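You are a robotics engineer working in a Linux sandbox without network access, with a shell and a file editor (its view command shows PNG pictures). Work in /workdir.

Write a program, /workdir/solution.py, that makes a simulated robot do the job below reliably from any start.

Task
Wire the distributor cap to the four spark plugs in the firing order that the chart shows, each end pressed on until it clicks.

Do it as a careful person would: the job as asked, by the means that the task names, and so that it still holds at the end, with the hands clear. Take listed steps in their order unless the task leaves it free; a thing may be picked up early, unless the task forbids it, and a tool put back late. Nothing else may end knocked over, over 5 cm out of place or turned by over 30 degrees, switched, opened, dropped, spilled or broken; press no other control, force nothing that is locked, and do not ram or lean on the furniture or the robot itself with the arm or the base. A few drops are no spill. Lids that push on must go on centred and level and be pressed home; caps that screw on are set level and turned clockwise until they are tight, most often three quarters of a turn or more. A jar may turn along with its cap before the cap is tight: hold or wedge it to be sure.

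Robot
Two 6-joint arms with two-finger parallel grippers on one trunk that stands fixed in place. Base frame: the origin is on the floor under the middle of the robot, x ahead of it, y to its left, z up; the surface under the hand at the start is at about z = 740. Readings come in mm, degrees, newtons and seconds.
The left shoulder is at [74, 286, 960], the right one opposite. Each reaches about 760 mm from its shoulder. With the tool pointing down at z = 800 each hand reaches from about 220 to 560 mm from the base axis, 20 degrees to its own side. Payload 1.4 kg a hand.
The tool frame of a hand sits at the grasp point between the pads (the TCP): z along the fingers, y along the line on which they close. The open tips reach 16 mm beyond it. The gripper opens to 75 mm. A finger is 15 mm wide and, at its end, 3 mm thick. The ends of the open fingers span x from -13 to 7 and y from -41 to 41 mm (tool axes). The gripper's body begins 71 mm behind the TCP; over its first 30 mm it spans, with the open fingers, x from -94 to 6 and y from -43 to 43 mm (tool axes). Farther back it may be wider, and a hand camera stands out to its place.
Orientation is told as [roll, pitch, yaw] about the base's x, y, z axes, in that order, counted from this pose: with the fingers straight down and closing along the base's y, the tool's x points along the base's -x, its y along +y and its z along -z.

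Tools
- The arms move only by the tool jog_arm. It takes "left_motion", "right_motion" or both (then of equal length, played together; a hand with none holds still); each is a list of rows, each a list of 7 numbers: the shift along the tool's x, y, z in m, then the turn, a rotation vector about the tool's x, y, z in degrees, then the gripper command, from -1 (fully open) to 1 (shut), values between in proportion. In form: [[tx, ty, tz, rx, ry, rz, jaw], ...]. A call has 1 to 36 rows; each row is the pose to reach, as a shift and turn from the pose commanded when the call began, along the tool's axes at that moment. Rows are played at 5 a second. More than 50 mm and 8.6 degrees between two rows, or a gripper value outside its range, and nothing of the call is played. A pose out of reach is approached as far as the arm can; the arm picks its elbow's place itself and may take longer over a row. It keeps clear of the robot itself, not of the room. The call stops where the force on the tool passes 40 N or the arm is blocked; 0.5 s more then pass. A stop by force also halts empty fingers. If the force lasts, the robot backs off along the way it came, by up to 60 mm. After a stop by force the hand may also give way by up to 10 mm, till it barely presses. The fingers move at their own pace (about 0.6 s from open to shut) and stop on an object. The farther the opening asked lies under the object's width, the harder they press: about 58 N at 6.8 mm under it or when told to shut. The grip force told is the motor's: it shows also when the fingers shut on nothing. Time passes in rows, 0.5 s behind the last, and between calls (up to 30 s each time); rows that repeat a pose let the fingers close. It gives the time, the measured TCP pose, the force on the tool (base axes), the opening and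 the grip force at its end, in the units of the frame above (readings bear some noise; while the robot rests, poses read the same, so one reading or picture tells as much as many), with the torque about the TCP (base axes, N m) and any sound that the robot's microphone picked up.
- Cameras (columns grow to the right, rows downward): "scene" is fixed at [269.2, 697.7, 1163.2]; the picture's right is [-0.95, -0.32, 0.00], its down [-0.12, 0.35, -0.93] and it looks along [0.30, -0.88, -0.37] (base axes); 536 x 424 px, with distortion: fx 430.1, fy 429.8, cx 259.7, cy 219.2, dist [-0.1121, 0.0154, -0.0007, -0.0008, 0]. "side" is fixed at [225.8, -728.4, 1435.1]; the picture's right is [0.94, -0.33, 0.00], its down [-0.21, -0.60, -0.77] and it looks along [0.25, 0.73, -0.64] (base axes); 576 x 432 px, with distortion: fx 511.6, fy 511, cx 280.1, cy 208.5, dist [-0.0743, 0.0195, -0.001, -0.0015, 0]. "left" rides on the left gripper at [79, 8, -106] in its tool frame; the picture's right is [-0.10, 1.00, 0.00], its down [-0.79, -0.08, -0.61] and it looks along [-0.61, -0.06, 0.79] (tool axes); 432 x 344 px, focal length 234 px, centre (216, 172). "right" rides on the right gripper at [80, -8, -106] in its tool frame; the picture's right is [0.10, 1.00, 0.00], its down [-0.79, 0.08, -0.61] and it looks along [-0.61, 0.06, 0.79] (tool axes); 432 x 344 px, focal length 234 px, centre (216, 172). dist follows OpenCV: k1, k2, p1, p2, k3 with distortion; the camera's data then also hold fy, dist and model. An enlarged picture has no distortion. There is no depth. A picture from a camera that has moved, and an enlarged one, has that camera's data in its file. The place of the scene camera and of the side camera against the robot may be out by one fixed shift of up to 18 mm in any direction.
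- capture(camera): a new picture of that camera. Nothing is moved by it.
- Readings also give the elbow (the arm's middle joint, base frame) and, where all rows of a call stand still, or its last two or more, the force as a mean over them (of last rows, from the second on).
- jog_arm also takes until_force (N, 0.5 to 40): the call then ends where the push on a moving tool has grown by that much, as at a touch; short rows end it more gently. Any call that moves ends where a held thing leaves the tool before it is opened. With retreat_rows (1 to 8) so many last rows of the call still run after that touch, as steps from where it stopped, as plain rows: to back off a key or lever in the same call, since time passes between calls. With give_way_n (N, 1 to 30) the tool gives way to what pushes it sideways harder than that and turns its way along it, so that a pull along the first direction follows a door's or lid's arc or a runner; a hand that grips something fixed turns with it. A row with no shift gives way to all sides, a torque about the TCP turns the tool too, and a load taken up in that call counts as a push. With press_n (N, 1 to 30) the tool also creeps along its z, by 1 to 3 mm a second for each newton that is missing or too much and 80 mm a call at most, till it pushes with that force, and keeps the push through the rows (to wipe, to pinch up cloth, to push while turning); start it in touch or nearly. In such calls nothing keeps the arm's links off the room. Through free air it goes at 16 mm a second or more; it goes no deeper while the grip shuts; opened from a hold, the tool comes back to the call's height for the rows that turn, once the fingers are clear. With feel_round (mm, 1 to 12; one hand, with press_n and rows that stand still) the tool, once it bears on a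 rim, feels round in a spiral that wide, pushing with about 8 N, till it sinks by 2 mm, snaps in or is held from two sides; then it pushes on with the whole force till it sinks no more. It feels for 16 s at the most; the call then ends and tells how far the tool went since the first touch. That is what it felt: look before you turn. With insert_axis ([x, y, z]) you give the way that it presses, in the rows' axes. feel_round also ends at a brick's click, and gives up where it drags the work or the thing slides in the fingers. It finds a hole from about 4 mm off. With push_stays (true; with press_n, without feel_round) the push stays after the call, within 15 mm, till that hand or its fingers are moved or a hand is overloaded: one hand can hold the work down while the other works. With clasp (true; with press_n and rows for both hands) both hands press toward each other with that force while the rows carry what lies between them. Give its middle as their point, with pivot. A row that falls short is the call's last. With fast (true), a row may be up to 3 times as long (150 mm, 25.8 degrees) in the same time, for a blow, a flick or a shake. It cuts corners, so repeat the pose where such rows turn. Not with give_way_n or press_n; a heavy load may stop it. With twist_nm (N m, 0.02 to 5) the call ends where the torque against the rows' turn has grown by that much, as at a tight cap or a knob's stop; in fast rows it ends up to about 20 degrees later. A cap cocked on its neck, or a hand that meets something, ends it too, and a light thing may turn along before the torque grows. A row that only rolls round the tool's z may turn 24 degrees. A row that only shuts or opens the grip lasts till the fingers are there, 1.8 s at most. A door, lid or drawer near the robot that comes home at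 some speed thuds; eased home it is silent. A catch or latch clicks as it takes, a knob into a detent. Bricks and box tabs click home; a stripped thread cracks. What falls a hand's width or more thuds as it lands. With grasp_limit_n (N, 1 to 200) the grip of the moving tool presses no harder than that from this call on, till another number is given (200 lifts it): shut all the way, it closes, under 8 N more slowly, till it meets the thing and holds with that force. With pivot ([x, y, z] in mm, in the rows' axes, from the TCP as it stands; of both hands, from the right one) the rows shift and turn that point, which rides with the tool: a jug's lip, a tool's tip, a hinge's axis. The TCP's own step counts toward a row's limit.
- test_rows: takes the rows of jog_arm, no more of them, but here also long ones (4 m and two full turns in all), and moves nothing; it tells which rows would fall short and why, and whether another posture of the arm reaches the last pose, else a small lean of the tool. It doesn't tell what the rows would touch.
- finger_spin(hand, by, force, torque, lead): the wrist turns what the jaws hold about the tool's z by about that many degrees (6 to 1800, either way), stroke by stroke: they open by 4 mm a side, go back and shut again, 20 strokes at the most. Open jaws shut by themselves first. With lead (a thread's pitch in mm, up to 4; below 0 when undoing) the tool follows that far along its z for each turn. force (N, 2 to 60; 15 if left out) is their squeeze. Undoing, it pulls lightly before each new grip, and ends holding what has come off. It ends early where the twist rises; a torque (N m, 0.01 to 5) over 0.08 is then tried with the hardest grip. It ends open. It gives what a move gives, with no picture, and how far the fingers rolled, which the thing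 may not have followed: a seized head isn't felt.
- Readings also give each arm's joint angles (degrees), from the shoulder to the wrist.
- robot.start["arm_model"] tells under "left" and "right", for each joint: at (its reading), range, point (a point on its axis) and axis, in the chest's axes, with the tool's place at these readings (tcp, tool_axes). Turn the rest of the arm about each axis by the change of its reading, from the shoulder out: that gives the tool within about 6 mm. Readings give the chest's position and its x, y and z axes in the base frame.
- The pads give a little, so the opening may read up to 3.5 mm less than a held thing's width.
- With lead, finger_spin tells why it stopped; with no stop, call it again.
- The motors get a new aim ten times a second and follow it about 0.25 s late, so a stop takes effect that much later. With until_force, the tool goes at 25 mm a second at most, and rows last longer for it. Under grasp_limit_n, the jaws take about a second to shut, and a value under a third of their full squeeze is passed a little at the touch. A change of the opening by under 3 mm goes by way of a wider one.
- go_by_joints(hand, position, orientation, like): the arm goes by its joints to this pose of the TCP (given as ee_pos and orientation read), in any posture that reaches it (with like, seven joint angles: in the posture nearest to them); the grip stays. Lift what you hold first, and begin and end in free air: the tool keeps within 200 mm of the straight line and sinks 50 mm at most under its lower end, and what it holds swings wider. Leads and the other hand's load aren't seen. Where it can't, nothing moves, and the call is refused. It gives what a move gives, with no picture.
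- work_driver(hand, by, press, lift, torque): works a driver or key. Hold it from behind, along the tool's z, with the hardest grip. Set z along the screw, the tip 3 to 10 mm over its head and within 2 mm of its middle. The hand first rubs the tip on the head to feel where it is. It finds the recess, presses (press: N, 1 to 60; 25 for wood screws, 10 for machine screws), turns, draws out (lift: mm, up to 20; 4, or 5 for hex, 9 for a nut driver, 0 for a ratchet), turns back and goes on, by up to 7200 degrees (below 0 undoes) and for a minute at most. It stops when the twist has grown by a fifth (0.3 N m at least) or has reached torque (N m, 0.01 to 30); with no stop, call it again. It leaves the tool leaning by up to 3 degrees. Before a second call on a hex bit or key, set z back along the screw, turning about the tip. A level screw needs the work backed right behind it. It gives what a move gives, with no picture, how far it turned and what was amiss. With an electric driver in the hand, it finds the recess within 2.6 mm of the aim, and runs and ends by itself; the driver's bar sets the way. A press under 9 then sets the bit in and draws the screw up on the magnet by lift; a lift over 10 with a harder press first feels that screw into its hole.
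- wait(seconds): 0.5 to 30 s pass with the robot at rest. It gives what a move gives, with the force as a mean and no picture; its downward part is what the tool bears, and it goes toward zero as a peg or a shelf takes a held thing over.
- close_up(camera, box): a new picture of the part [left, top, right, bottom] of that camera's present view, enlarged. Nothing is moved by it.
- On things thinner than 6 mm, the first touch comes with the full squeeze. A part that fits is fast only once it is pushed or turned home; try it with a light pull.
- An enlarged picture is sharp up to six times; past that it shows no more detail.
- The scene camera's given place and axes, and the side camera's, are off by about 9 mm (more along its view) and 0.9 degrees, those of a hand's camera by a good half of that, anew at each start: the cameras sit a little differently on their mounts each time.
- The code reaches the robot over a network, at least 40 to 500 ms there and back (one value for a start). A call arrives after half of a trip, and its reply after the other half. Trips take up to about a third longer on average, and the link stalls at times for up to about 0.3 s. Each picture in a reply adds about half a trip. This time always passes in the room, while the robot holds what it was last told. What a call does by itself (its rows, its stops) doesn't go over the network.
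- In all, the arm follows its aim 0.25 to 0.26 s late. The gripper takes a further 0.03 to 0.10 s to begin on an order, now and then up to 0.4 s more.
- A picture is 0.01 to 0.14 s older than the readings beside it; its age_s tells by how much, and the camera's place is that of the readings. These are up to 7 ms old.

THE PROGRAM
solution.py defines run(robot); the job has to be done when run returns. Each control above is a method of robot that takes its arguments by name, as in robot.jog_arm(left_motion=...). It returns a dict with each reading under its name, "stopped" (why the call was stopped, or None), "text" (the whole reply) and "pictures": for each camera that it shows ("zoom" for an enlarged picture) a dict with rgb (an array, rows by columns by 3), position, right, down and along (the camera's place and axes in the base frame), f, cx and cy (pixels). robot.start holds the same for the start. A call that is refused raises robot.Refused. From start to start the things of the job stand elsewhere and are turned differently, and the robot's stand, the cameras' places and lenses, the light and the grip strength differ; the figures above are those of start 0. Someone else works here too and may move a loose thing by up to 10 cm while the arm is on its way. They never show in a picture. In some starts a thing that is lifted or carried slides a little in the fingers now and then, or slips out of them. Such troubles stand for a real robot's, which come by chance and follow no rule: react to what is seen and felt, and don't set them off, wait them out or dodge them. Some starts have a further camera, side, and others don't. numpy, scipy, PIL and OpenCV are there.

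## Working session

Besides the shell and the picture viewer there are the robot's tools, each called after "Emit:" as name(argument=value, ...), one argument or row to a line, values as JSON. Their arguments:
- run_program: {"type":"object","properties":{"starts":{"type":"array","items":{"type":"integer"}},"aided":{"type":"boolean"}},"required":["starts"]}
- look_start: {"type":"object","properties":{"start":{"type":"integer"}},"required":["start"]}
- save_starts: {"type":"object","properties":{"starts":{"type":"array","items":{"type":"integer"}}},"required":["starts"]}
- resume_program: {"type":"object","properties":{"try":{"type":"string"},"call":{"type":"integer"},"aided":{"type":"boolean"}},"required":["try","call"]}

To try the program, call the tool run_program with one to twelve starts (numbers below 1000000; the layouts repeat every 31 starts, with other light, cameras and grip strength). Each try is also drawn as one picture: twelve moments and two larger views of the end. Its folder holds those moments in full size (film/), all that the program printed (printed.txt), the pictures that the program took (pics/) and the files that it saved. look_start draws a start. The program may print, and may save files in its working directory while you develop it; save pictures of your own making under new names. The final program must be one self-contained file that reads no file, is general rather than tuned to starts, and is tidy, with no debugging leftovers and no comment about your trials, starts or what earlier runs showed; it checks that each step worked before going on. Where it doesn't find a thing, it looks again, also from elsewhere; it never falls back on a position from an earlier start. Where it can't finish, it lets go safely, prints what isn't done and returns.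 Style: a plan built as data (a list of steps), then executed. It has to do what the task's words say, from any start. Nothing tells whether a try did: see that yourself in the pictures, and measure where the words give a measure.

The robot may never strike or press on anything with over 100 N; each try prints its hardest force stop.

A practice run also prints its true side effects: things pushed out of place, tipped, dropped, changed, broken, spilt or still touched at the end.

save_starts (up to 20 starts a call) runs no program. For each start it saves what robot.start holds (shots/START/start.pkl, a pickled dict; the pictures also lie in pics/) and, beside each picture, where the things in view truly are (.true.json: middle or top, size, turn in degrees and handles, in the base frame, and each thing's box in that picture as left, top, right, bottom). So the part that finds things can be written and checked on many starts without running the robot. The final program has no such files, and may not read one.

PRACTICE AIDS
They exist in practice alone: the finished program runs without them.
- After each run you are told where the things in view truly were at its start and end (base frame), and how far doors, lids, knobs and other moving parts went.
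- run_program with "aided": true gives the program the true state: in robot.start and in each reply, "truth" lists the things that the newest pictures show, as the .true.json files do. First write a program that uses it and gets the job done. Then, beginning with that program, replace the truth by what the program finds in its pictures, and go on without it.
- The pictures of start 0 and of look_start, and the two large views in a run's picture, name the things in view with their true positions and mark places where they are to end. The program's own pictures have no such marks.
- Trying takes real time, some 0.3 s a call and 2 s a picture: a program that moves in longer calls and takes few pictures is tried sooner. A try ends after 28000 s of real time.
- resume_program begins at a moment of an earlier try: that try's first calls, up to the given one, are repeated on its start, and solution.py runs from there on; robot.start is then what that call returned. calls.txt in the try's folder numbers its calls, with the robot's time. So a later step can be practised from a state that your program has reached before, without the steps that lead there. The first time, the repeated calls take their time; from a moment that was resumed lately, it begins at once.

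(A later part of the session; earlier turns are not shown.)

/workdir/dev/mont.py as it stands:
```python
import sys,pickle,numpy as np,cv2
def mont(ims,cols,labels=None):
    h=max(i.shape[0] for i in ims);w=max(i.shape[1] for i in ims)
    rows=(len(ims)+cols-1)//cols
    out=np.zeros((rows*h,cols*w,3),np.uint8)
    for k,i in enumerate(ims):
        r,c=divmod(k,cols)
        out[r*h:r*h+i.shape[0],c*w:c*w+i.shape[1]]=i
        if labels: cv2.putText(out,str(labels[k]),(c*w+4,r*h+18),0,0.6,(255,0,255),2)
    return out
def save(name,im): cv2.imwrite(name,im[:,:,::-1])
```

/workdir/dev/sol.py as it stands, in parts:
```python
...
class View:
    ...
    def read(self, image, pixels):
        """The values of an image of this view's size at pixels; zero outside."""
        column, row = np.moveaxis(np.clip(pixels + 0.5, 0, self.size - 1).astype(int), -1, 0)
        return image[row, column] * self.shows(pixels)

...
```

```bash
cd /workdir/dev; sed -n 162,412p ../runs/033_start177/notes.txt | grep -v "locate find_h\|  ends \|sight" | cut -c1-200
```

```text
[139] == pick_up (4,) t 247.6
[139]   minimise [-2. -4. -1. -1.  1. -2.  1.  0.  2. -1.  2.  1.] cost 2.01 -> 0.01 1.3s
[145]   chose right orange [-230.9  -80.     5.4] heading -8 cost 18.1
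[147]   room [22.5 25. ]
[147]   minimise [-3.  1.  4.  2.  1. -1.] cost 1.98 -> 0.01 0.8s
[151]   locate look_closely 0.97 step [-0.4 -1.3  5.   0.2  0.2 -0. ] at [ 274.9 -149.3  752.4] axis [0.99, -0.12, -0.0]
[154]   shut right orange middle in tool [-7.7  1.1  7.4]
[155]   width 16.4 slant 84
[157] == share (4,) t 284.8
[157]   minimise [-175. -205.  311.   44.   59. -112.   73.] cost 24315.74 -> 0.37 0.9s
[157]   minimise [-1.  1. -4. -3.  1. -0.] cost 2.53 -> 0.01 1.3s
[159]   minimise [  1.   1.   0.  -3.   2.   5.   2. -17.  -6.  -2.  -3.   1.] cost 16.98 -> 0.1 2.0s
[163]   expect [ 311.5 -216.9  963.8] [0.11, 0.37, 0.92] true [('b', [335.0, -262.0, 1015.0], 44), ('o', [325.0, -277.0, 1050.0], 48)]
[163]   found [ 343.9 -284.9 1026.2] [0.25, 0.44, 0.86]
[163]   minimise [-192. -215.  292.   58.   65. -138.   77.] cost 107.45 -> 17.54 0.6s
[163]   minimise [-298.   17.  278.   69.   -0. -104.   82.] cost 2186.65 -> 11.06 0.8s
[163]   minimise [-194.  -10.  350.   56.   93. -157.   72.] cost 1792.52 -> 10.51 0.8s
[163]   minimise [-239.   -2.  324.   53.  102. -186.   65.] cost 11777.92 -> 1.01 0.8s
[163]   minimise [-245.   -6.  288.   48.  116. -206.   66.] cost 1494.06 -> 0.99 0.8s
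[163]   minimise [-302.  -82.  218.   61.  145. -258.   81.] cost 1227.91 -> 4.39 0.8s
[163]   minimise [ 2. -4.  4.  0.  1. -0.  2. -4.  1. -2.  1. -1.] cost 1.03 -> 0.02 1.5s
[167]   expect [ 275.   -57.2 1000.9] [-0.24, 0.46, 0.85] true [('b', [247.0, -54.0, 990.0], 46), ('o', [258.0, -74.0, 1028.0], 52)]
[167]   found [247.1 -69.5 992.7] [-0.54, 0.48, 0.69]
[167]   minimise [-247.  -23.  316.   48.  110. -193.   63.] cost 81.59 -> 35.51 0.7s
[167]   minimise [-226.   80.  254.   69.  -10.  -65.   75.] cost 2222.76 -> 0.74 0.9s
[167]   minimise [-121. -188.  318.   63.   59.  -81.   75.] cost 13055.42 -> 1.69 0.9s
[167]   minimise [-181.  -18.  353.   45.   94. -155.   59.] cost 4782.1 -> 2.29 1.0s
[167]   minimise [-291.    2.  252.   15.  116. -233.   64.] cost 1817.34 -> 31.46 1.0s
[167]   minimise [-261.  -13.  235.   64.  127. -233.   58.] cost 1354.9 -> 64.38 0.9s
[172]   expect [291.   13.9 920.2] [0.77, 0.13, 0.63] true [('b', [309.0, 12.0, 931.0], 57), ('o', [267.0, 16.0, 989.0], 74)]
[172]   found [319.3   6.  937.7] [0.77, -0.01, 0.64]
[172]   minimise [-251.   88.  254.   71.   -7.  -65.   78.] cost 43.4 -> 8.14 0.6s
[172]   minimise [-253.  107.  243.   72.   -7.  -66.   78.] cost 2126.29 -> 7.9 0.8s
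[172]   minimise [-107.  -35.  361.   43.   83. -124.   77.] cost 1789.52 -> 18.21 0.9s
[172]   minimise [-154.  -37.  338.   12.   91. -128.   75.] cost 4360.73 -> 12.8 0.8s
[172]   minimise [-260.  -48.  237.   80.  141. -268.   73.] cost 3826.71 -> 10.71 0.8s
[172]   minimise [-237.  -77.  230.   75.  157. -279.   73.] cost 1264.35 -> 8.27 0.8s
[172] TROUBLE share (4,) there is no room to take the hanging end
[172] == recover (Trouble('there is no room to take the hanging end'),) t 343.8
[175] == pick_up (4,) t 357.8
[175] == share (4,) t 357.8
[175]   minimise [-205.  121.  218.   75.  -12.  -65.   75.] cost 24452.01 -> 0.46 0.9s
[180]   expect [361.7  78.7 819.5] [0.51, -0.01, 0.86] true [('o', [289.0, 59.0, 952.0], 80)]
[180]   tri [333.1  47.2 884.2] [0.74, -0.11, 0.66] tilt 49 miss 36.6
[180] TROUBLE share (4,) the hanging black end was not seen
[180] == recover (Trouble('the hanging black end was not seen'),) t 366.8
[183] == pick_up (4,) t 377.1
[183] == share (4,) t 377.1
[183]   minimise [-216.  -61.  273.   44.   45. -105.   72.] cost 440.05 -> 0.21 0.8s
[183]   minimise [ 18.  -3. -17.  -8. -13.  -3.] cost 17.84 -> 0.24 1.1s
[189]   expect [283.4 -92.5 944.4] [0.18, 0.27, 0.95] true [('b', [276.0, -114.0, 979.0], 32), ('o', [284.0, -130.0, 1010.0], 47)]
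[189]   found [ 279.5 -129.8  982.4] [0.2, 0.28, 0.94]
[189]   minimise [-207.  -60.  272.   36.   43.  -98.   76.] cost 10.45 -> 4.03 0.7s
[189]   minimise [-200. -116.  312.   37.   27.  -82.   70.] cost 2514.56 -> 7.58 0.9s
[189]   minimise [-254.  -32.  241.   50.   57. -154.   68.] cost 226.43 -> 0.89 0.9s
[189]   minimise [-244.  -22.  242.   53.   57. -156.   68.] cost 13975.76 -> 0.64 0.8s
[189]   minimise [-265.  -14.  233.   51.   63. -165.   68.] cost 3441.35 -> 0.96 0.9s
[189]   minimise [-199. -301.  160.   62.  165. -239.   78.] cost 3538.65 -> 13.01 0.8s
[193]   expect [256.9 -85.7 944.1] [0.16, 0.35, 0.93] true [('b', [246.0, -79.0, 950.0], 38), ('o', [259.0, -91.0, 982.0], 55)]
[193]   found [247.1 -86.1 958.1] [-0.01, 0.37, 0.93]
[193]   minimise [-241.  -38.  228.   60.   55. -145.   62.] cost 99.94 -> 18.36 0.7s
[193]   minimise [-235.  -28.  313.   42.  -45.  -59.   75.] cost 2856.88 -> 11.55 0.9s
[193]   minimise [-186.  -77.  271.   44.   40.  -92.   75.] cost 311.77 -> 17.27 0.8s
[193]   minimise [-243.  -42.  215.   62.   56. -145.   60.] cost 14458.45 -> 16.46 0.8s
[193]   minimise [-288.  -20.  177.    7.   75. -197.   80.] cost 3452.47 -> 48.2 0.8s
[193]   minimise [-203. -250.  205.   96.  172. -264.   87.] cost 3586.75 -> 15.5 0.9s
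[193] TROUBLE share (4,) there is no room to take the hanging end
[193] == recover (Trouble('there is no room to take the hanging end'),) t 409.2
[196] == pick_up (4,) t 424.9
[196] == share (4,) t 424.9
[196]   minimise [-210.   83.  245.   43.   34.  -89.   69.] cost 25436.0 -> 1.17 0.9s
[196]   minimise [ 19.  -4. -30. -16.  -7.  -7.] cost 25.68 -> 0.47 1.1s
[202]   expect [335.2  72.  879.4] [0.32, 0.3, 0.9] true [('b', [292.0, 46.0, 935.0], 47), ('o', [286.0, 16.0, 975.0], 47)]
[202]   found [300.1  40.8 940.7] [0.29, 0.41, 0.86]
[202]   minimise [-217.   61.  239.   47.   33. -113.   67.] cost 14.69 -> 1.76 0.6s
[202]   minimise [-232.  -72.  247.   51.   27.  -88.   71.] cost 818.27 -> 1.17 0.8s
[202]   minimise [-230.  -75.  254.   51.   28.  -91.   72.] cost 13587.34 -> 1.16 0.8s
[202]   minimise [-187.  -65.  395.   63.  116. -179.   70.] cost 4757.83 -> 0.46 0.8s
[202]   minimise [-184.  -64.  380.   65.  130. -193.   71.] cost 2638.0 -> 0.44 0.8s
[202]   minimise [-194.  -54.  337.   55.  137. -203.   73.] cost 76.29 -> 1.57 0.8s
[202]   minimise [ 16.  -6.   6.   3.   7.  -3.   7. -17.  -2.  -4.  -2.   3.] cost 10.88 -> 0.21 1.5s
[207]   expect [ 288.2 -136.3 1031.2] [-0.49, 0.31, 0.82] true [('b', [275.0, -113.0, 1053.0], 57), ('o', [319.0, -132.0, 1118.0], 70)]
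[207]   tri [ 228.5 -135.7 1137. ] [-0.01, -0.67, 0.74] tilt 42 miss 72.1
[207]   tri [ 227.8 -156.9 1159.2] [0.46, 0.67, 0.59] tilt 54 miss 121.6
[207]   tri [ 278.6 -115.1 1054.1] [-0.45, 0.1, 0.89] tilt 27 miss 19.3
[207]   tri [ 288.6 -158.4 1085. ] [-0.5, 0.21, 0.84] tilt 33 miss 77.3
[207]   found [ 278.6 -115.1 1054.1] [-0.45, 0.1, 0.89]
[207]   minimise [-185.  -63.  375.   66.  131. -194.   74.] cost 0.31 -> 0.27 0.6s
[207]   minimise [-184.  -64.  380.   65.  130. -194.   74.] cost 0.31 -> 0.28 0.6s
[209]   locate look_closely 0.56 step [ 0.5  3.7 -3.1  3.7  2.2 -0. ] at [ 278.7 -118.9 1051.1] axis [-0.46, 0.17, 0.87]
[211]   locate look_closely 0.47 step [ 3.7 -3.4  1.8 -1.7  1.5 -0. ] at [ 283.3 -137.4 1058.2] axis [-0.48, 0.08, 0.88]
[211]   minimise [-184.  -64.  380.   65.  130. -193.   74.] cost 0.28 -> 0.28 0.7s
[213]   locate look_closely 0.62 step [-2.1 -0.9  2.4  3.4  3.9 -0. ] at [ 279.7 -118.3 1054.2] axis [-0.5, 0.25, 0.83]
[215]   locate look_closely 0.54 step [-21.   21.1   8.5   0.2  -0.1  -0. ] at [ 277.6 -109.5 1050.1] axis [-0.46, 0.17, 0.87]
[215]   minimise [-184.  -64.  380.   65.  130. -192.   74.] cost 0.29 -> 0.29 0.7s
[217]   locate look_closely 0.53 step [ 2.3 -2.3  2.  -0.9  1.1  0. ] at [ 278.  -114.9 1054.5] axis [-0.52, 0.24, 0.82]
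[219]   locate look_closely 0.29 step [-14.2  -6.9  11.4  -9.3 -14.2   0.2] at [ 256.1 -111.5 1101.4] axis [-0.37, 0.0, 0.93]
[219]   shut left black middle in tool [ 1.7 -0.7 -4.2]
[220]   width 15.3 slant 74
[224]   minimise [-202.  306.  287.   52.  -60.   88.   67.] cost 43.25 -> 0.08 0.8s
[224]   minimise [ 2. -9. -9. -1.  1. -0.] cost 66.7 -> 0.05 1.2s
[225]   minimise [ -2.   1.  -1.  -1.   1.   5.   3. -10. -12.  -2.  -3.   0.] cost 34.44 -> 0.08 1.5s
[229]   expect [375.8 180.8 909.4] [0.3, -0.38, 0.87] true [('b', [305.0, 245.0, 1031.0], 23), ('o', [365.0, 210.0, 922.0], 11)]
[229]   found [379.6 204.7 927.6] [-0.02, 0.0, 1.0]
[229]   minimise [-201.  295.  262.   68.  -52.   93.   73.] cost 105.95 -> 11.24 0.7s
[229]   minimise [-228.  317.  225.   79.  -22.   78.   72.] cost 220.39 -> 3.12 0.9s
[229]   minimise [-219.  336.  226.   80.  -29.   80.   72.] cost 97.4 -> 3.44 1.0s
[229]   minimise [-227.  305.  270.   52.  -53.  110.   83.] cost 243.65 -> 17.1 0.9s
[229]   minimise [-242.  118.  236.   87. -147.  250.   55.] cost 341.74 -> 26.82 0.9s
[229]   minimise [-244.  159.  225.   68. -157.  271.   72.] cost 729.53 -> 2.21 1.0s
[229]   minimise [-6. -4. -1. -4.  3.  0. -0. -0. 11. -2. -3. -1.] cost 13.89 -> 0.06 1.8s
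[233]   expect [225.   28.4 834.3] [-0.05, -0.01, 1.0] true [('b', [258.0, 94.0, 971.0], 40)]
[233]   found [226.8  32.9 836.6] [-0.07, -0.02, 1.0]
[233]   minimise [-239.  152.  223.   68. -159.  270.   71.] cost 1.38 -> 0.84 0.5s
[233]   minimise [-244.  159.  225.   68. -157.  268.   71.] cost 1.38 -> 0.96 0.5s
[235]   locate look_closely 0.95 step [-0.3 -2.   0.3 -2.3 -0.6 -0. ] at [226.5  34.9 836.8] axis [-0.05, -0.05, 1.0]
[235]   minimise [-244.  159.  225.   68. -157.  267.   70.] cost 0.89 -> 0.87 0.6s
[237]   locate look_closely 0.91 step [-0.3 -1.7  0.5 -4.7  2.3 -0. ] at [225.3  36.1 837.3] axis [-0.01, -0.13, 0.99]
[237]   minimise [-244.  159.  225.   68. -157.  266.   69.] cost 0.83 -> 0.82 0.6s
[239]   locate look_closely 0.69 step [-16.7  -5.7  -4.5   1.6  -2.5  -0. ] at [219.1  53.  835. ] axis [-0.03, -0.09, 1.0]
[239]   minimise [-244.  159.  225.   68. -157.  268.   70.] cost 1.63 -> 1.59 0.7s
[241]   locate look_closely 0.64 step [-13.4 -15.5  -5.6   0.3  -0.6  -0. ] at [207.9  70.5 830.5] axis [-0.04, -0.08, 1.0]
[243]   locate look_closely 0.64 step [-23.2 -20.4   9.3   0.1  -0.4  -0. ] at [208.   70.5 830.5] axis [-0.03, -0.08, 1.0]
[243]   minimise [-244.  159.  225.   68. -157.  274.   68.] cost 58.09 -> 56.38 0.7s
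[243] TROUBLE share (4,) the hanging orange end did not come between the fingers
[243] == recover (Trouble('the hanging orange end did not come between the fingers'),) t 542.9
[244]   minimise [ 2.  3. 14.  5.  0.  1.] cost 16.35 -> 0.07 1.2s
[246] == pick_up (4,) t 555.3
[246] == share (4,) t 555.3
[246]   minimise [-197.  349.  227.   77.  -50.   86.   67.] cost 221.3 -> 0.18 0.9s
[247]   minimise [ -1.  -2.  -2.  -3.   6.  -1.  10. -16.  -9.  -7.  -3.  -4.] cost 62.85 -> 0.16 1.6s
[251]   expect [387.3 240.  798.2] [0.42, -0.39, 0.82] true [('b', [310.0, 288.0, 970.0], 48)]
[251]   tri [374.7 264.6 828.1] [0.22, 0.05, 0.97] tilt 13 miss 30.8
[251]   tri [410.5 237.4 737.8] [0.91, -0.35, 0.21] tilt 78 miss 36.3
[251]   found [386.1 269.5 831.1] [0.08, -0.12, 0.99]
[251]   minimise [-198.  353.  218.   84.  -41.   80.   72.] cost 25.74 -> 4.72 0.6s
[251]   minimise [-229.  412.  218.   85.  -22.   79.   72.] cost 262.42 -> 3.76 0.8s
[251]   minimise [-202.  368.  216.   84.  -37.   79.   72.] cost 150.55 -> 3.92 0.9s
[251]   minimise [-204.  262.  251.   81. -144.  230.   68.] cost 280.97 -> 0.31 0.9s
[251]   minimise [-203.  243.  254.   82. -149.  236.   67.] cost 13.96 -> 0.12 0.8s
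[251]   minimise [-201.  231.  258.   83. -150.  238.   66.] cost 161.19 -> 0.08 0.8s
[251]   minimise [-6. -6.  1. -4.  2.  4.  6.  0.  2. -2. -5.  2.] cost 11.25 -> 0.05 1.6s
[255]   expect [287.   96.9 849.8] [-0.16, -0.07, 0.99] true [('b', [301.0, 166.0, 1002.0], 54)]
[255]   tri [285.7 107.5 848.7] [-0.03, -0.28, 0.96] tilt 16 miss 25.0
[255]   found [285.7 107.5 848.7] [-0.03, -0.28, 0.96]
[255]   minimise [-227.  221.  260.   82. -157.  257.   68.] cost 15.82 -> 0.78 0.7s
[259]   expect [256.  102.4 851.2] [-0.06, -0.27, 0.96] true [('b', [277.0, 157.0, 1004.0], 54)]
[259]   tri [254.1 101.3 850.9] [-0.05, -0.21, 0.98] tilt 13 miss 16.1
[259]   found [254.1 101.3 850.9] [-0.05, -0.21, 0.98]
[259]   minimise [-226.  219.  256.   83. -156.  255.   68.] cost 0.24 -> 0.18 0.6s
[259]   minimise [-227.  221.  260.   82. -157.  256.   67.] cost 0.24 -> 0.23 0.6s
[261]   locate look_closely 0.95 step [-1.1  1.1 -1.1 -0.8  1.2 -0. ] at [255.4 102.3 850. ] axis [-0.04, -0.24, 0.97]
[261]   minimise [-227.  221.  260.   82. -157.  255.   68.] cost 0.25 -> 0.24 0.5s
[263]   locate look_closely 0.96 step [-0.8 -0.2  1.4 -0.5  2.2  0. ] at [255.2 102.8 851.6] axis [-0.04, -0.27, 0.96]
[263]   minimise [-227.  221.  260.   82. -157.  255.   67.] cost 0.24 -> 0.22 0.6s
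[265]   locate look_closely 0.97 step [-19.1  -6.3  -6.   -2.    3.9  -0. ] at [250.8 123.4 851.1] axis [-0.01, -0.34, 0.94]
[265]   minimise [-227.  221.  260.   82. -157.  256.   64.] cost 55.27 -> 0.29 0.5s
[267]   locate look_closely 0.96 step [-26.   -6.1  -4.6  -1.2   3.9  -0. ] at [244.5 149.4 855.5] axis [0.01, -0.4, 0.91]
[267]   minimise [-227.  221.  260.   82. -157.  256.   60.] cost 38.56 -> 0.53 0.6s
[269]   locate look_closely 0.9 step [-35.6  -9.5  -4.6  -1.1   4.4   0. ] at [232.8 183.1 865.6] axis [0.04, -0.47, 0.88]
[269]   minimise [-227.  221.  260.   82. -157.  259.   58.] cost 33.39 -> 1.02 0.7s
[269] TROUBLE share (4,) the hanging orange end did not come between the fingers
[269] == recover (Trouble('the hanging orange end did not come between the fingers'),) t 610.7
[270]   minimise [  9.  -8.  26.   6.   2. -10.] cost 64.28 -> 0.27 1.1s
[272] == pick_up (4,) t 621.6
[272] == share (4,) t 621.6
[272]   minimise [-197.  314.  282.   52.  -78.  122.   69.] cost 4.67 -> 0.13 1.0s
[273]   minimise [ -3.   2.  -1.  -2.   2.   6.   9. -13.  -8.   1.  -6.  -4.] cost 45.87 -> 0.12 1.9s
[277]   expect [371.9 193.9 930. ] [0.19, -0.39, 0.9] true [('b', [308.0, 253.0, 1029.0], 36), ('o', [368.0, 215.0, 940.0], 6)]
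[277]   tri [373.7 208.8 937.3] [-0.1, -0.0, 0.99] tilt 6 miss 21.7
[277]   found [373.7 208.8 937.3] [-0.1, -0.0, 0.99]
[277]   minimise [-197.  313.  280.   61.  -79.  127.   72.] cost 37.91 -> 2.93 0.6s
[277]   minimise [-198.  275.  279.   72.  -61.  112.   72.] cost 238.35 -> 1.28 0.9s
[277]   minimise [-194.  295.  268.   71.  -61.  112.   72.] cost 123.61 -> 1.15 0.9s
[277]   minimise [-205.  318.  290.   63.  -71.  125.   72.] cost 82.91 -> 2.08 0.9s
[277]   minimise [-269.  152.  312.   68. -172.  287.   72.] cost 235.23 -> 2.83 0.9s
[277]   minimise [-268.  167.  332.   58. -166.  287.   72.] cost 345.57 -> 2.7 0.9s
[281]   expect [384.2 196.7 883.9] [-0.06, -0.11, 0.99] true [('b', [309.0, 228.0, 1011.0], 53)]
[281]   minimise [ 22. -18.   4.  11.  -3.   1.] cost 56.77 -> 0.27 1.1s
[287] TROUBLE share (4,) a second lead came along, so both were laid down
[287] == recover (Trouble('a second lead came along, so both were laid down'),) t 665.5
```

```bash
cd /workdir/dev; cat dm.py; python3 dm.py 033_start177 4 0.75 trace 150-290
```

```text
import sys,glob,os,re;sys.path.insert(0,'/workdir/dev')
from mont import *
# dm.py RUN cols scale regex [a-b]
run=sorted(glob.glob(f'/workdir/runs/{sys.argv[1]}'))[-1];cols=int(sys.argv[2]);sc=float(sys.argv[3])
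fs=[f for f in sorted(glob.glob(run+'/d*.jpg')) if re.search(sys.argv[4],os.path.basename(f))]
if len(sys.argv)>5:
    sel=set()
    for a in sys.argv[5:]:
        x,_,y=a.partition('-');sel|=set(range(int(x),int(y or x)+1))
    fs=[f for f in fs if int(os.path.basename(f)[1:4]) in sel]
ims=[cv2.imread(f)[:,:,::-1] for f in fs]
ims=[cv2.resize(i,(int(432*sc),int(i.shape[0]*432*sc/i.shape[1])),interpolation=cv2.INTER_AREA if 432*sc<=i.shape[1] else cv2.INTER_CUBIC) for i in ims]
save('/workdir/view/a.png',mont(ims,cols,[os.path.basename(f)[1:4]+os.path.basename(f)[8:-4][:9] for f in fs]))
```

View /workdir/view/a.png

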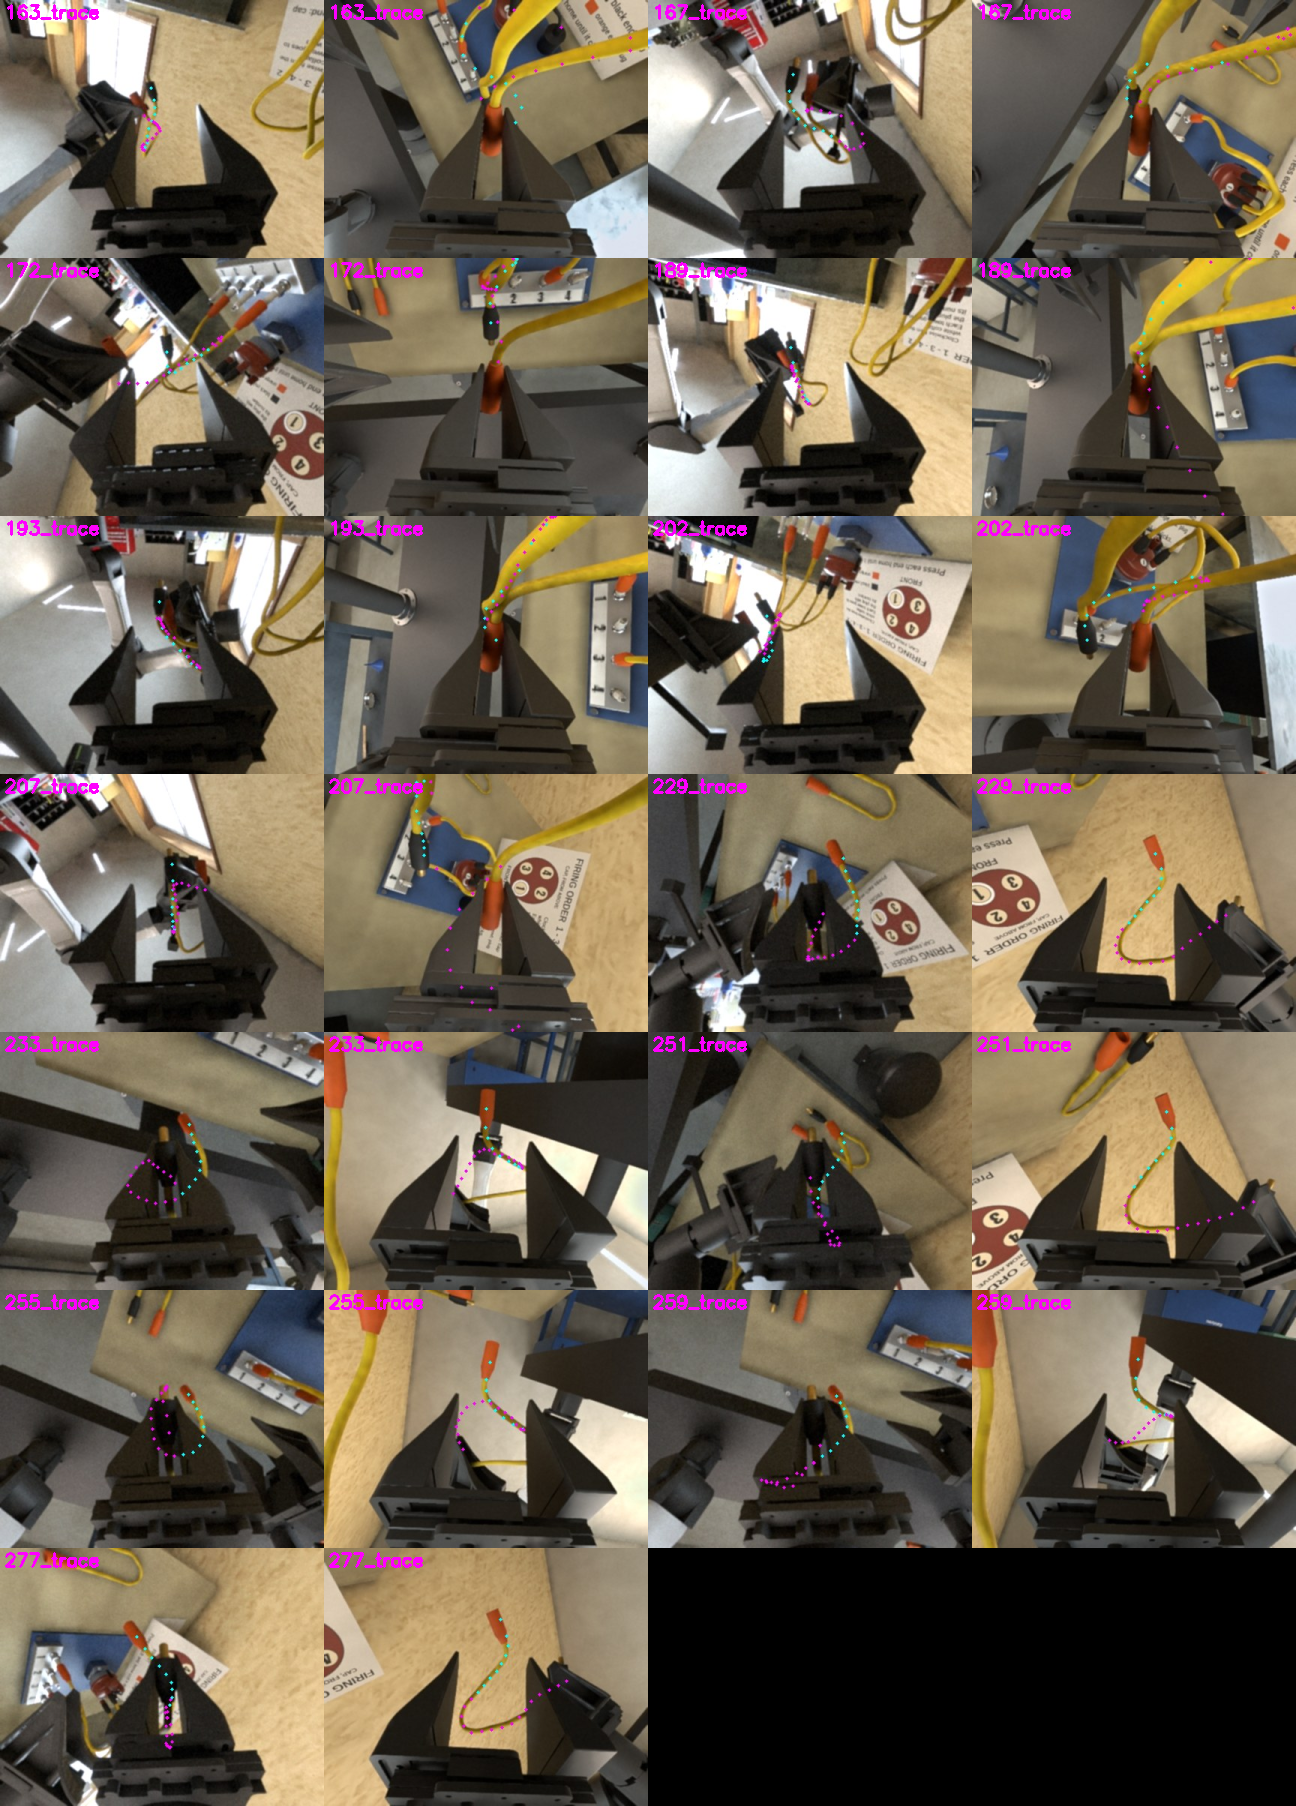

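```bash
cd /workdir/dev; cat > t58.py <<'E'
import re,glob,sys
for d in sorted(glob.glob(f'/workdir/runs/{sys.argv[1]}_start*')):
    N=open(d+'/notes.txt').read().split('\n');cur=[];out=[]
    for l in N:
        m=re.match(r'\[(\d+)\]\s+minimise \[([-\d. ]+)\] cost ([\d.]+) -> ([\d.]+)',l)
        if m and len(m[2].split())==7:cur.append((int(m[1]),[int(float(x)) for x in m[2].split()],float(m[3]),float(m[4])))
        if ' found ' in l:cur.append('L')
        if 'look_closely' in l and cur:cur.append('c')
        if '== share' in l:cyl=l.split('(')[1][0]
        if cur and ('   shut ' in l or 'TROUBLE' in l):
            looks=cur.count('L');cl=cur.count('c')
            k=cur.index('c') if cl else len(cur)
            p=[c for c in cur[:k] if isinstance(c,tuple)][-1]
            what='ok' if ' shut ' in l else l.split(') ')[-1][:44]
            if looks>1 or cl>3 or what!='ok' or '-a' in sys.argv:print(d[18:],cyl,p[0],p[1],p[3],'looks',looks,'close',cl,what)
            else:out.append(1)
            cur=[]
    print(d[18:],'plain',len(out))
E
python3 t58.py 033
```

```text
start167 3 103 [-237, 78, 281, 58, 41, -117, 72] 0.46 looks 2 close 3 ok
start167 3 119 [-199, 268, 266, 51, -58, 78, 70] 0.39 looks 1 close 3 the orange end is not seen well from close b
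start167 3 138 [-200, 362, 215, 67, -44, 86, 68] 4.86 looks 2 close 4 the orange end is not seen well from close b
start167 3 163 [-210, 205, 283, 52, -160, 251, 66] 0.07 looks 3 close 5 the hanging orange end did not come between 
start167 3 193 [-217, 264, 264, 72, 22, 50, 72] 1.19 looks 4 close 6 ok
start167 2 361 [-285, 220, 232, 69, -151, 261, 74] 0.81 looks 4 close 3 ok
start167 plain 3
start168 1 44 [-176, 354, 310, 47, -60, 154, 74] 0.27 looks 2 close 4 ok
start168 3 123 [-193, 76, 274, 46, 21, -56, 79] 0.44 looks 2 close 3 ok
start168 2 237 [-248, 165, 223, 56, -157, 261, 69] 0.41 looks 1 close 0 the hanging black end was not seen
start168 plain 3
start172 3 103 [-203, 130, 284, 53, 45, -108, 74] 0.09 looks 2 close 3 ok
start172 3 119 [-201, 289, 262, 51, -54, 78, 67] 0.07 looks 1 close 4 ok
start172 plain 4
start177 3 103 [-197, 88, 280, 46, 32, -93, 74] 4.79 looks 2 close 3 ok
start177 4 172 [-237, -77, 230, 75, 157, -279, 73] 8.27 looks 3 close 0 there is no room to take the hanging end
start177 4 175 [-205, 121, 218, 75, -12, -65, 75] 0.46 looks 0 close 0 the hanging black end was not seen
start177 4 193 [-203, -250, 205, 96, 172, -264, 87] 15.5 looks 2 close 0 there is no room to take the hanging end
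start177 4 207 [-184, -64, 380, 65, 130, -194, 74] 0.28 looks 2 close 6 ok
start177 4 233 [-244, 159, 225, 68, -157, 268, 71] 0.96 looks 2 close 5 the hanging orange end did not come between 
start177 4 259 [-227, 221, 260, 82, -157, 256, 67] 0.23 looks 3 close 5 the hanging orange end did not come between 
start177 4 277 [-268, 167, 332, 58, -166, 287, 72] 2.7 looks 1 close 0 a second lead came along, so both were laid 
start177 2 373 [-194, 344, 246, 54, -55, 110, 75] 0.11 looks 2 close 7 ok
start177 2 409 [-204, 61, 288, 45, 45, -86, 60] 0.35 looks 1 close 3 the hanging orange end did not come between 
start177 2 423 [-246, 46, 253, 54, 27, -97, 66] 73.4 looks 1 close 0 the hanging orange end did not come between 
start177 plain 2
start178 1 44 [-191, 308, 270, 50, -71, 110, 71] 0.33 looks 2 close 3 ok
start178 4 166 [-199, 308, 280, 48, -94, 173, 65] 0.24 looks 2 close 3 ok
start178 plain 2
start179 1 62 [-188, 46, 293, 52, 48, -73, 65] 0.07 looks 2 close 5 the hanging orange end did not come between 
start179 1 84 [-200, -66, 235, 70, 35, -89, 66] 0.29 looks 2 close 3 ok
start179 plain 4
start180 1 60 [-187, 30, 279, 52, 28, -69, 72] 1.04 looks 2 close 3 ok
start180 4 182 [-191, 94, 300, 52, 39, -94, 70] 0.86 looks 2 close 3 ok
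start180 plain 3
start183 1 46 [-197, 247, 262, 51, -65, 128, 74] 0.1 looks 2 close 3 ok
start183 3 122 [-197, 300, 279, 52, -58, 84, 69] 0.11 looks 1 close 4 ok
start183 3 140 [-203, 330, 233, 76, -44, 82, 67] 0.15 looks 1 close 4 ok
start183 3 160 [-196, 218, 285, 52, -149, 240, 66] 0.06 looks 2 close 3 ok
start183 2 281 [-245, 271, 301, 34, -78, 156, 78] 1.47 looks 2 close 3 ok
start183 plain 2
```

```bash
cd /workdir/dev; python3 dm.py 033_start167 6 0.6 "trace|look_closely" 116-205; sed -n '/^\[11[3-9]\]/,/^\[20[5-9]\]/p' ../runs/033_start167/notes.txt | grep "expect\|found\|look_closely\|TROUBLE\|shut\|width" | cut -c1-190
```

```text
[119]   expect [359.1 131.7 911. ] [0.14, -0.41, 0.9] true [('b', [352.0, 206.0, 1009.0], 49)]
[119]   found [366.5 159.7 867.2] [0.42, -0.08, 0.91]
[121]   locate look_closely 0.97 step [-0.8 -1.5  1.8  0.2 -1.2  0. ] at [366.3 158.2 869.2] axis [0.4, -0.08, 0.91]
[123]   locate look_closely 0.9 step [ -0.3  16.6 -10.2  -4.2  -4.5   0. ] at [365.  175.3 860. ] axis [0.34, 0.01, 0.94]
[125]   locate look_closely 0.09 step [  4.8 -18.8   2.3  -0.9  -1.2   0. ] at [370.7 156.7 860.6] axis [0.32, 0.02, 0.95]
[126] TROUBLE share (3,) the orange end is not seen well from close by
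[134]   expect [379.  222.4 808.1] [0.29, -0.42, 0.86] true [('b', [352.0, 296.0, 943.0], 67)]
[134]   found [410.1 158.1 765.7] [-0.2, 0.44, 0.87]
[138]   expect [410.8 157.4 782.3] [-0.21, 0.45, 0.87] true [('b', [353.0, 295.0, 955.0], 65)]
[138]   found [409.9 160.5 766.5] [-0.22, 0.47, 0.86]
[140]   locate look_closely 0.68 step [-1.6 -2.3 -1.5  2.5 -4.4  0. ] at [412.9 159.5 766.1] axis [-0.15, 0.42, 0.89]
[142]   locate look_closely 0.57 step [ 0.4 -0.7  0.3  0.6  0.8 -0. ] at [413.4 160.2 766.2] axis [-0.15, 0.44, 0.89]
[144]   locate look_closely 0.59 step [ 2.  -2.9  9.9  1.2  0.9 -0. ] at [413.1 160.  766.2] axis [-0.14, 0.44, 0.89]
[146]   locate look_closely 0.5 step [10.3 -1.8  5.3  3.4 -2.9  0. ] at [411.6 171.6 766.1] axis [-0.07, 0.42, 0.91]
[147] TROUBLE share (3,) the orange end is not seen well from close by
[155]   expect [372.  130.8 901.7] [0.14, -0.47, 0.87] true [('b', [354.0, 214.0, 1021.0], 51)]
[155]   found [406.1 170.9 845.4] [0.3, 0.13, 0.95]
[159]   expect [415.3 178.2 836.7] [0.27, 0.18, 0.95] true [('b', [355.0, 209.0, 1024.0], 56)]
[159]   found [416.4 181.9 841.4] [0.27, 0.18, 0.95]
[163]   expect [306.   99.9 850.8] [0.11, -0.3, 0.95] true [('b', [342.0, 143.0, 1021.0], 51)]
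[163]   found [299.2 100.4 839.8] [0.12, -0.29, 0.95]
[165]   locate look_closely 0.96 step [-1.8 -5.1  1.2  0.   1.7 -0. ] at [294.   99.4 841.5] axis [0.14, -0.31, 0.94]
[167]   locate look_closely 0.93 step [-1.2  0.  -0.   0.4  1.1  0. ] at [293.5 100.4 841.9] axis [0.14, -0.33, 0.93]
[169]   locate look_closely 0.95 step [-16.8   5.1  -4.9   1.3   3.8   0. ] at [291.2 118.4 843.4] axis [0.14, -0.4, 0.91]
[171]   locate look_closely 0.87 step [-19.    5.3  -7.2   0.6   3.6   0. ] at [289.1 139.3 844.9] axis [0.15, -0.46, 0.88]
[173]   locate look_closely 0.95 step [-23.1   3.1  -9.6   1.    4.7   0. ] at [283.8 163.8 847.6] axis [0.16, -0.53, 0.83]
[173] TROUBLE share (3,) the hanging orange end did not come between the fingers
[181]   expect [329.4  25.2 862.1] [0.37, -0.23, 0.9] true [('b', [286.0, 75.0, 956.0], 61)]
[181]   found [309.  -13.2 783.5] [0.66, 0.14, 0.74]
[185]   expect [256.7 312.5 777.7] [-0.52, -0.57, 0.63] true [('b', [345.0, 266.0, 1003.0], 104)]
[185]   found [307.6 337.8 797.1] [-0.36, -0.47, 0.81]
[189]   expect [373.2  97.5 838.6] [0.29, 0.39, 0.87] true [('b', [349.0, 177.0, 1005.0], 67)]
[189]   found [408.3 129.2 838.3] [0.31, 0.57, 0.76]
[193]   expect [401.5 157.7 835.7] [0.25, 0.61, 0.75] true [('b', [336.0, 196.0, 1007.0], 71)]
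[193]   found [402.1 152.  840.4] [0.22, 0.63, 0.75]
[195]   locate look_closely 0.99 step [-1.2  0.6 -0.3 -0.1 -4.8  0. ] at [401.2 151.2 841. ] axis [0.19, 0.57, 0.8]
[197]   locate look_closely 0.92 step [-0.1  2.2  3.4 -0.1 -3.7  0. ] at [399.7 153.8 843.8] axis [0.17, 0.52, 0.84]
[197]   locate look_closely 0.96 step [-1.6 -0.1 -0.   0.   0.2  0. ] at [399.6 153.5 844. ] axis [0.19, 0.56, 0.81]
[199]   locate look_closely 0.94 step [14.8 -3.  -0.7 -3.2 -2.1  0. ] at [406.3 163.4 834.7] axis [0.13, 0.55, 0.82]
[201]   locate look_closely 0.86 step [12.7 -1.7 -2.3 -3.3 -2.9  0. ] at [410.3 171.9 825.7] axis [0.06, 0.52, 0.85]
[203]   locate look_closely 0.9 step [ 5.9 -0.2  0.6 -1.2 -2.   0. ] at [411.2 177.2 823.1] axis [0.03, 0.5, 0.87]
[203]   shut right orange middle in tool [-3.3  0.9  3.9]
[204]   width 16.8 slant 69
```

View /workdir/view/a.png

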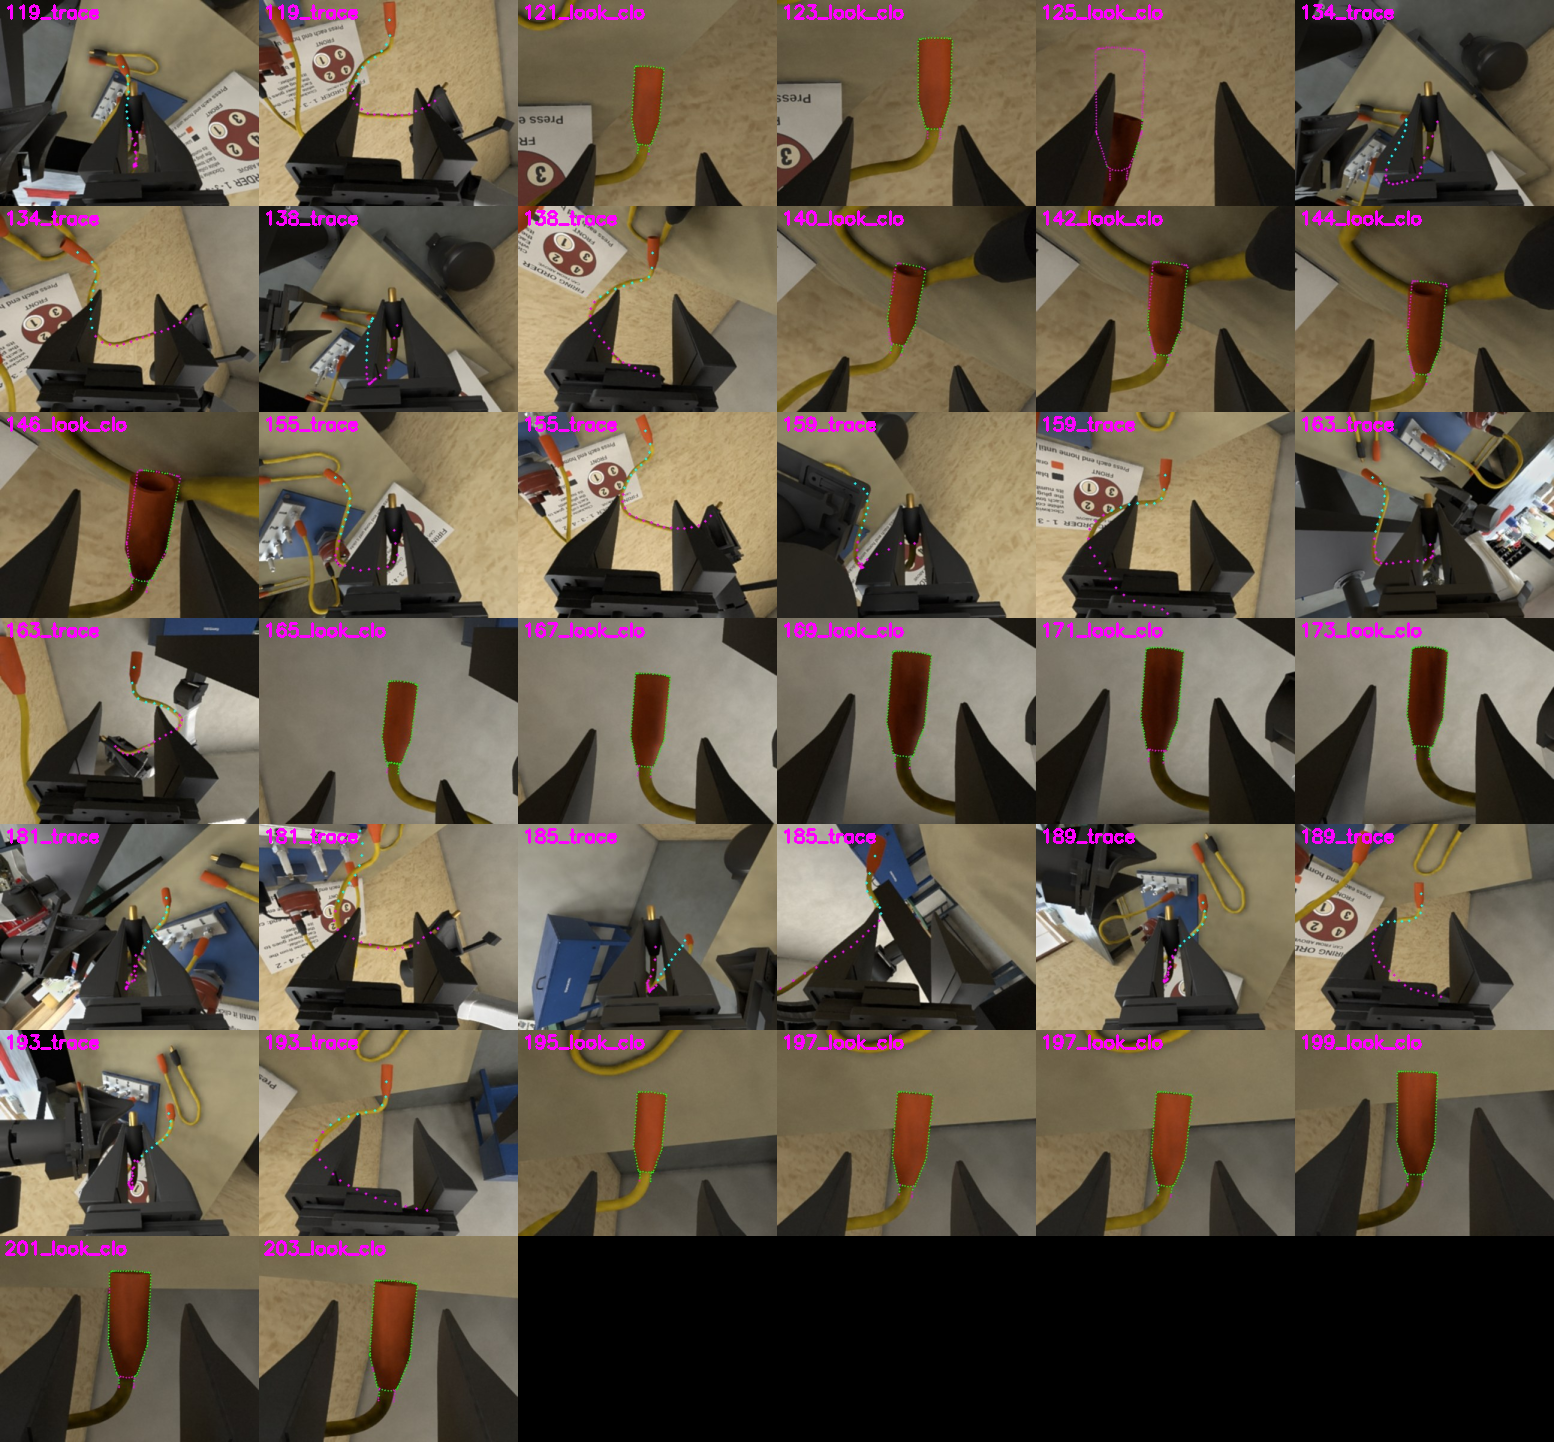

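```bash
cd /workdir/dev; cat dbg.py; cat t53.py | head -60; ls t5*.py
```

```text
import sys,pickle,time,copy;sys.path.insert(0,'/workdir/dev')
from sol import *
import sol
from mont import mont,save
np.set_printoptions(suppress=True,precision=1,linewidth=200)
def pack(r):
    r=dict(r)
    if r.get('pictures'): r['pictures']={k:{**p,'rgb':cv2.imencode('.png',p['rgb'])[1]} for k,p in r['pictures'].items()}
    return r
def unpack(r):
    r=dict(r)
    if r.get('pictures'): r['pictures']={k:{**p,'rgb':p['rgb'] if p['rgb'].ndim==3 else cv2.imdecode(p['rgb'],1)} for k,p in r['pictures'].items()}
    return r
def load(run): return [(n,k,unpack(r)) for n,k,r in pickle.load(open(f'/workdir/runs/{run}/log.pkl','rb'))]
_f=None
def note(*a):
    global _f
    if _f is None:_f=open('notes.txt','w')
    print(*a,file=_f,flush=True)
def image(view,sc=2): return cv2.resize(np.clip(view.rgb,0,255).astype(np.uint8),None,fx=sc,fy=sc,interpolation=cv2.INTER_CUBIC)
def overlay(im,view,shape,pose,sc=2,reach=3):
    p,n,k=shape.outline(view,pose)
    if len(p):
        w=place(pose,p);o,wt=match_edges(view,w,n,k,reach)
        for u,a,b in zip(view.project(w),o,wt):
            cv2.circle(im,tuple(int(round(x*4)) for x in (u+.5)*sc-.5),4,(0,255,0) if b>.5 and abs(a)<1.2 else (255,0,255),-1,shift=2)
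    return im
def draw(view,shape,pose,sc=2): return overlay(image(view,sc),view,shape,pose,sc)
def truth_end(t):
    a=np.radians(t['yaw']+90);return end_pose(np.array(t['centre'],float),np.array([np.cos(a),np.sin(a),0]))
class Tap:
    """records every call; answers the first n calls from an earlier log"""
    def __init__(s,robot,run=None,n=0):
        s.old=load(run)[:n+1] if run else [('start',{},robot.start)]
        s._r=robot;s.start=s.old[0][2];s.Refused=getattr(robot,'Refused',KeyError);s.log=[s.old[0]]
    def __getattr__(s,name):
        def g(**kw):
            k=len(s.log)
            if k<len(s.old):
                assert s.old[k][0]==name,(k,name,s.old[k][0])
                r=s.old[k][2]
            else:
                if s._r is None: raise StopIteration
                r=getattr(s._r,name)(**kw)
            s.log.append((name,kw,r));return r
        return g
    def dump(s): pickle.dump([(n,k,pack(r)) for n,k,r in s.log],open('log.pkl','wb'))
def cases(run):
    L=load(run)
    for c in pickle.load(open(f'/workdir/runs/{run}/cases.pkl','rb')):
        c['calls']=[v[0] for v in c['views']];c['hand']=c['views'][0][1];c['truth']=L[c['calls'][0]][2].get('truth',[]);c['run']=run
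        c['views']=[View(list(L[k][2]['pictures'].values())[0],p,b) for k,h,p,b in c['views']]
        yield c
from dbg import *
from t51 import D,get,show
def trace_cable(views, start, axis, goal, LEN=336, STEP=14, BEND=1.5, HID=0.3):
    maps = []
    for view in views:
        gaps = cv2.distanceTransform((likeness(view.rgb, "yellow") < 0.5).astype(np.uint8), cv2.DIST_L2, 3)
        hidden = np.maximum(likeness(view.rgb, "black"), likeness(view.rgb, "orange"))
        maps.append(np.minimum(ramp(gaps, 1, 12), 1 - (1 - HID) * cv2.dilate(hidden, np.ones((5, 5)))) - 0.5)
    bends = grid(*[(-0.5, -0.2, 0, 0.2, 0.5)] * 3)
    paths, costs = np.array([[start - STEP * axis, start]]), np.zeros(1)
    for left in np.arange(LEN - STEP, -1, -STEP):
        way = unit(paths[:, -1] - paths[:, -2])[:, None]
        ways = unit(way + bends)
        points = paths[:, -1:] + STEP * ways
        new = costs[:, None] + BEND * dot(ways - way, ways - way) + (np.maximum(length(points - goal) - 0.9 * left, 0) / 20) ** 2
        new += sum(view.read(m, view.project(points)) for view, m in zip(views, maps))
        order = np.argsort(new, None)[:20000]
        points = points.reshape(-1, 3)[order]
        first = np.sort(np.unique((points // 6) @ (1, 1e3, 1e6), return_index=True)[1])[:600]
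        paths, costs = np.concatenate([paths[order[first] // len(bends)], points[first, None]], 1), new.ravel()[order[first]]
    return paths[0, 1:], costs[0]
if __name__=='__main__':
    ims=[];lab=[]
    sel=[o for o in D if o['res'] not in('ok','again')][::3][:10]+[o for o in D if o['res']=='ok'][::21][:5]
    for o in sel:
        views,goal=get(o);t=time.process_time();path,c=trace_cable(views,o['middle']+23*o['axis'],o['axis'],goal)
        print(o['run'],o['k'],o['res'],round(c,1),round(time.process_time()-t,2),round(length(path[-1]-goal)))
        ims+=show(o,views,path);lab+=[o['run'][9:]+':'+str(o['k']),o['res'][:14]]
    save('/workdir/view/a.png',mont(ims,6,lab))
t5.py
t50.py
t51.py
t52.py
t53.py
t54.py
t55.py
t56.py
t57.py
t58.py
```

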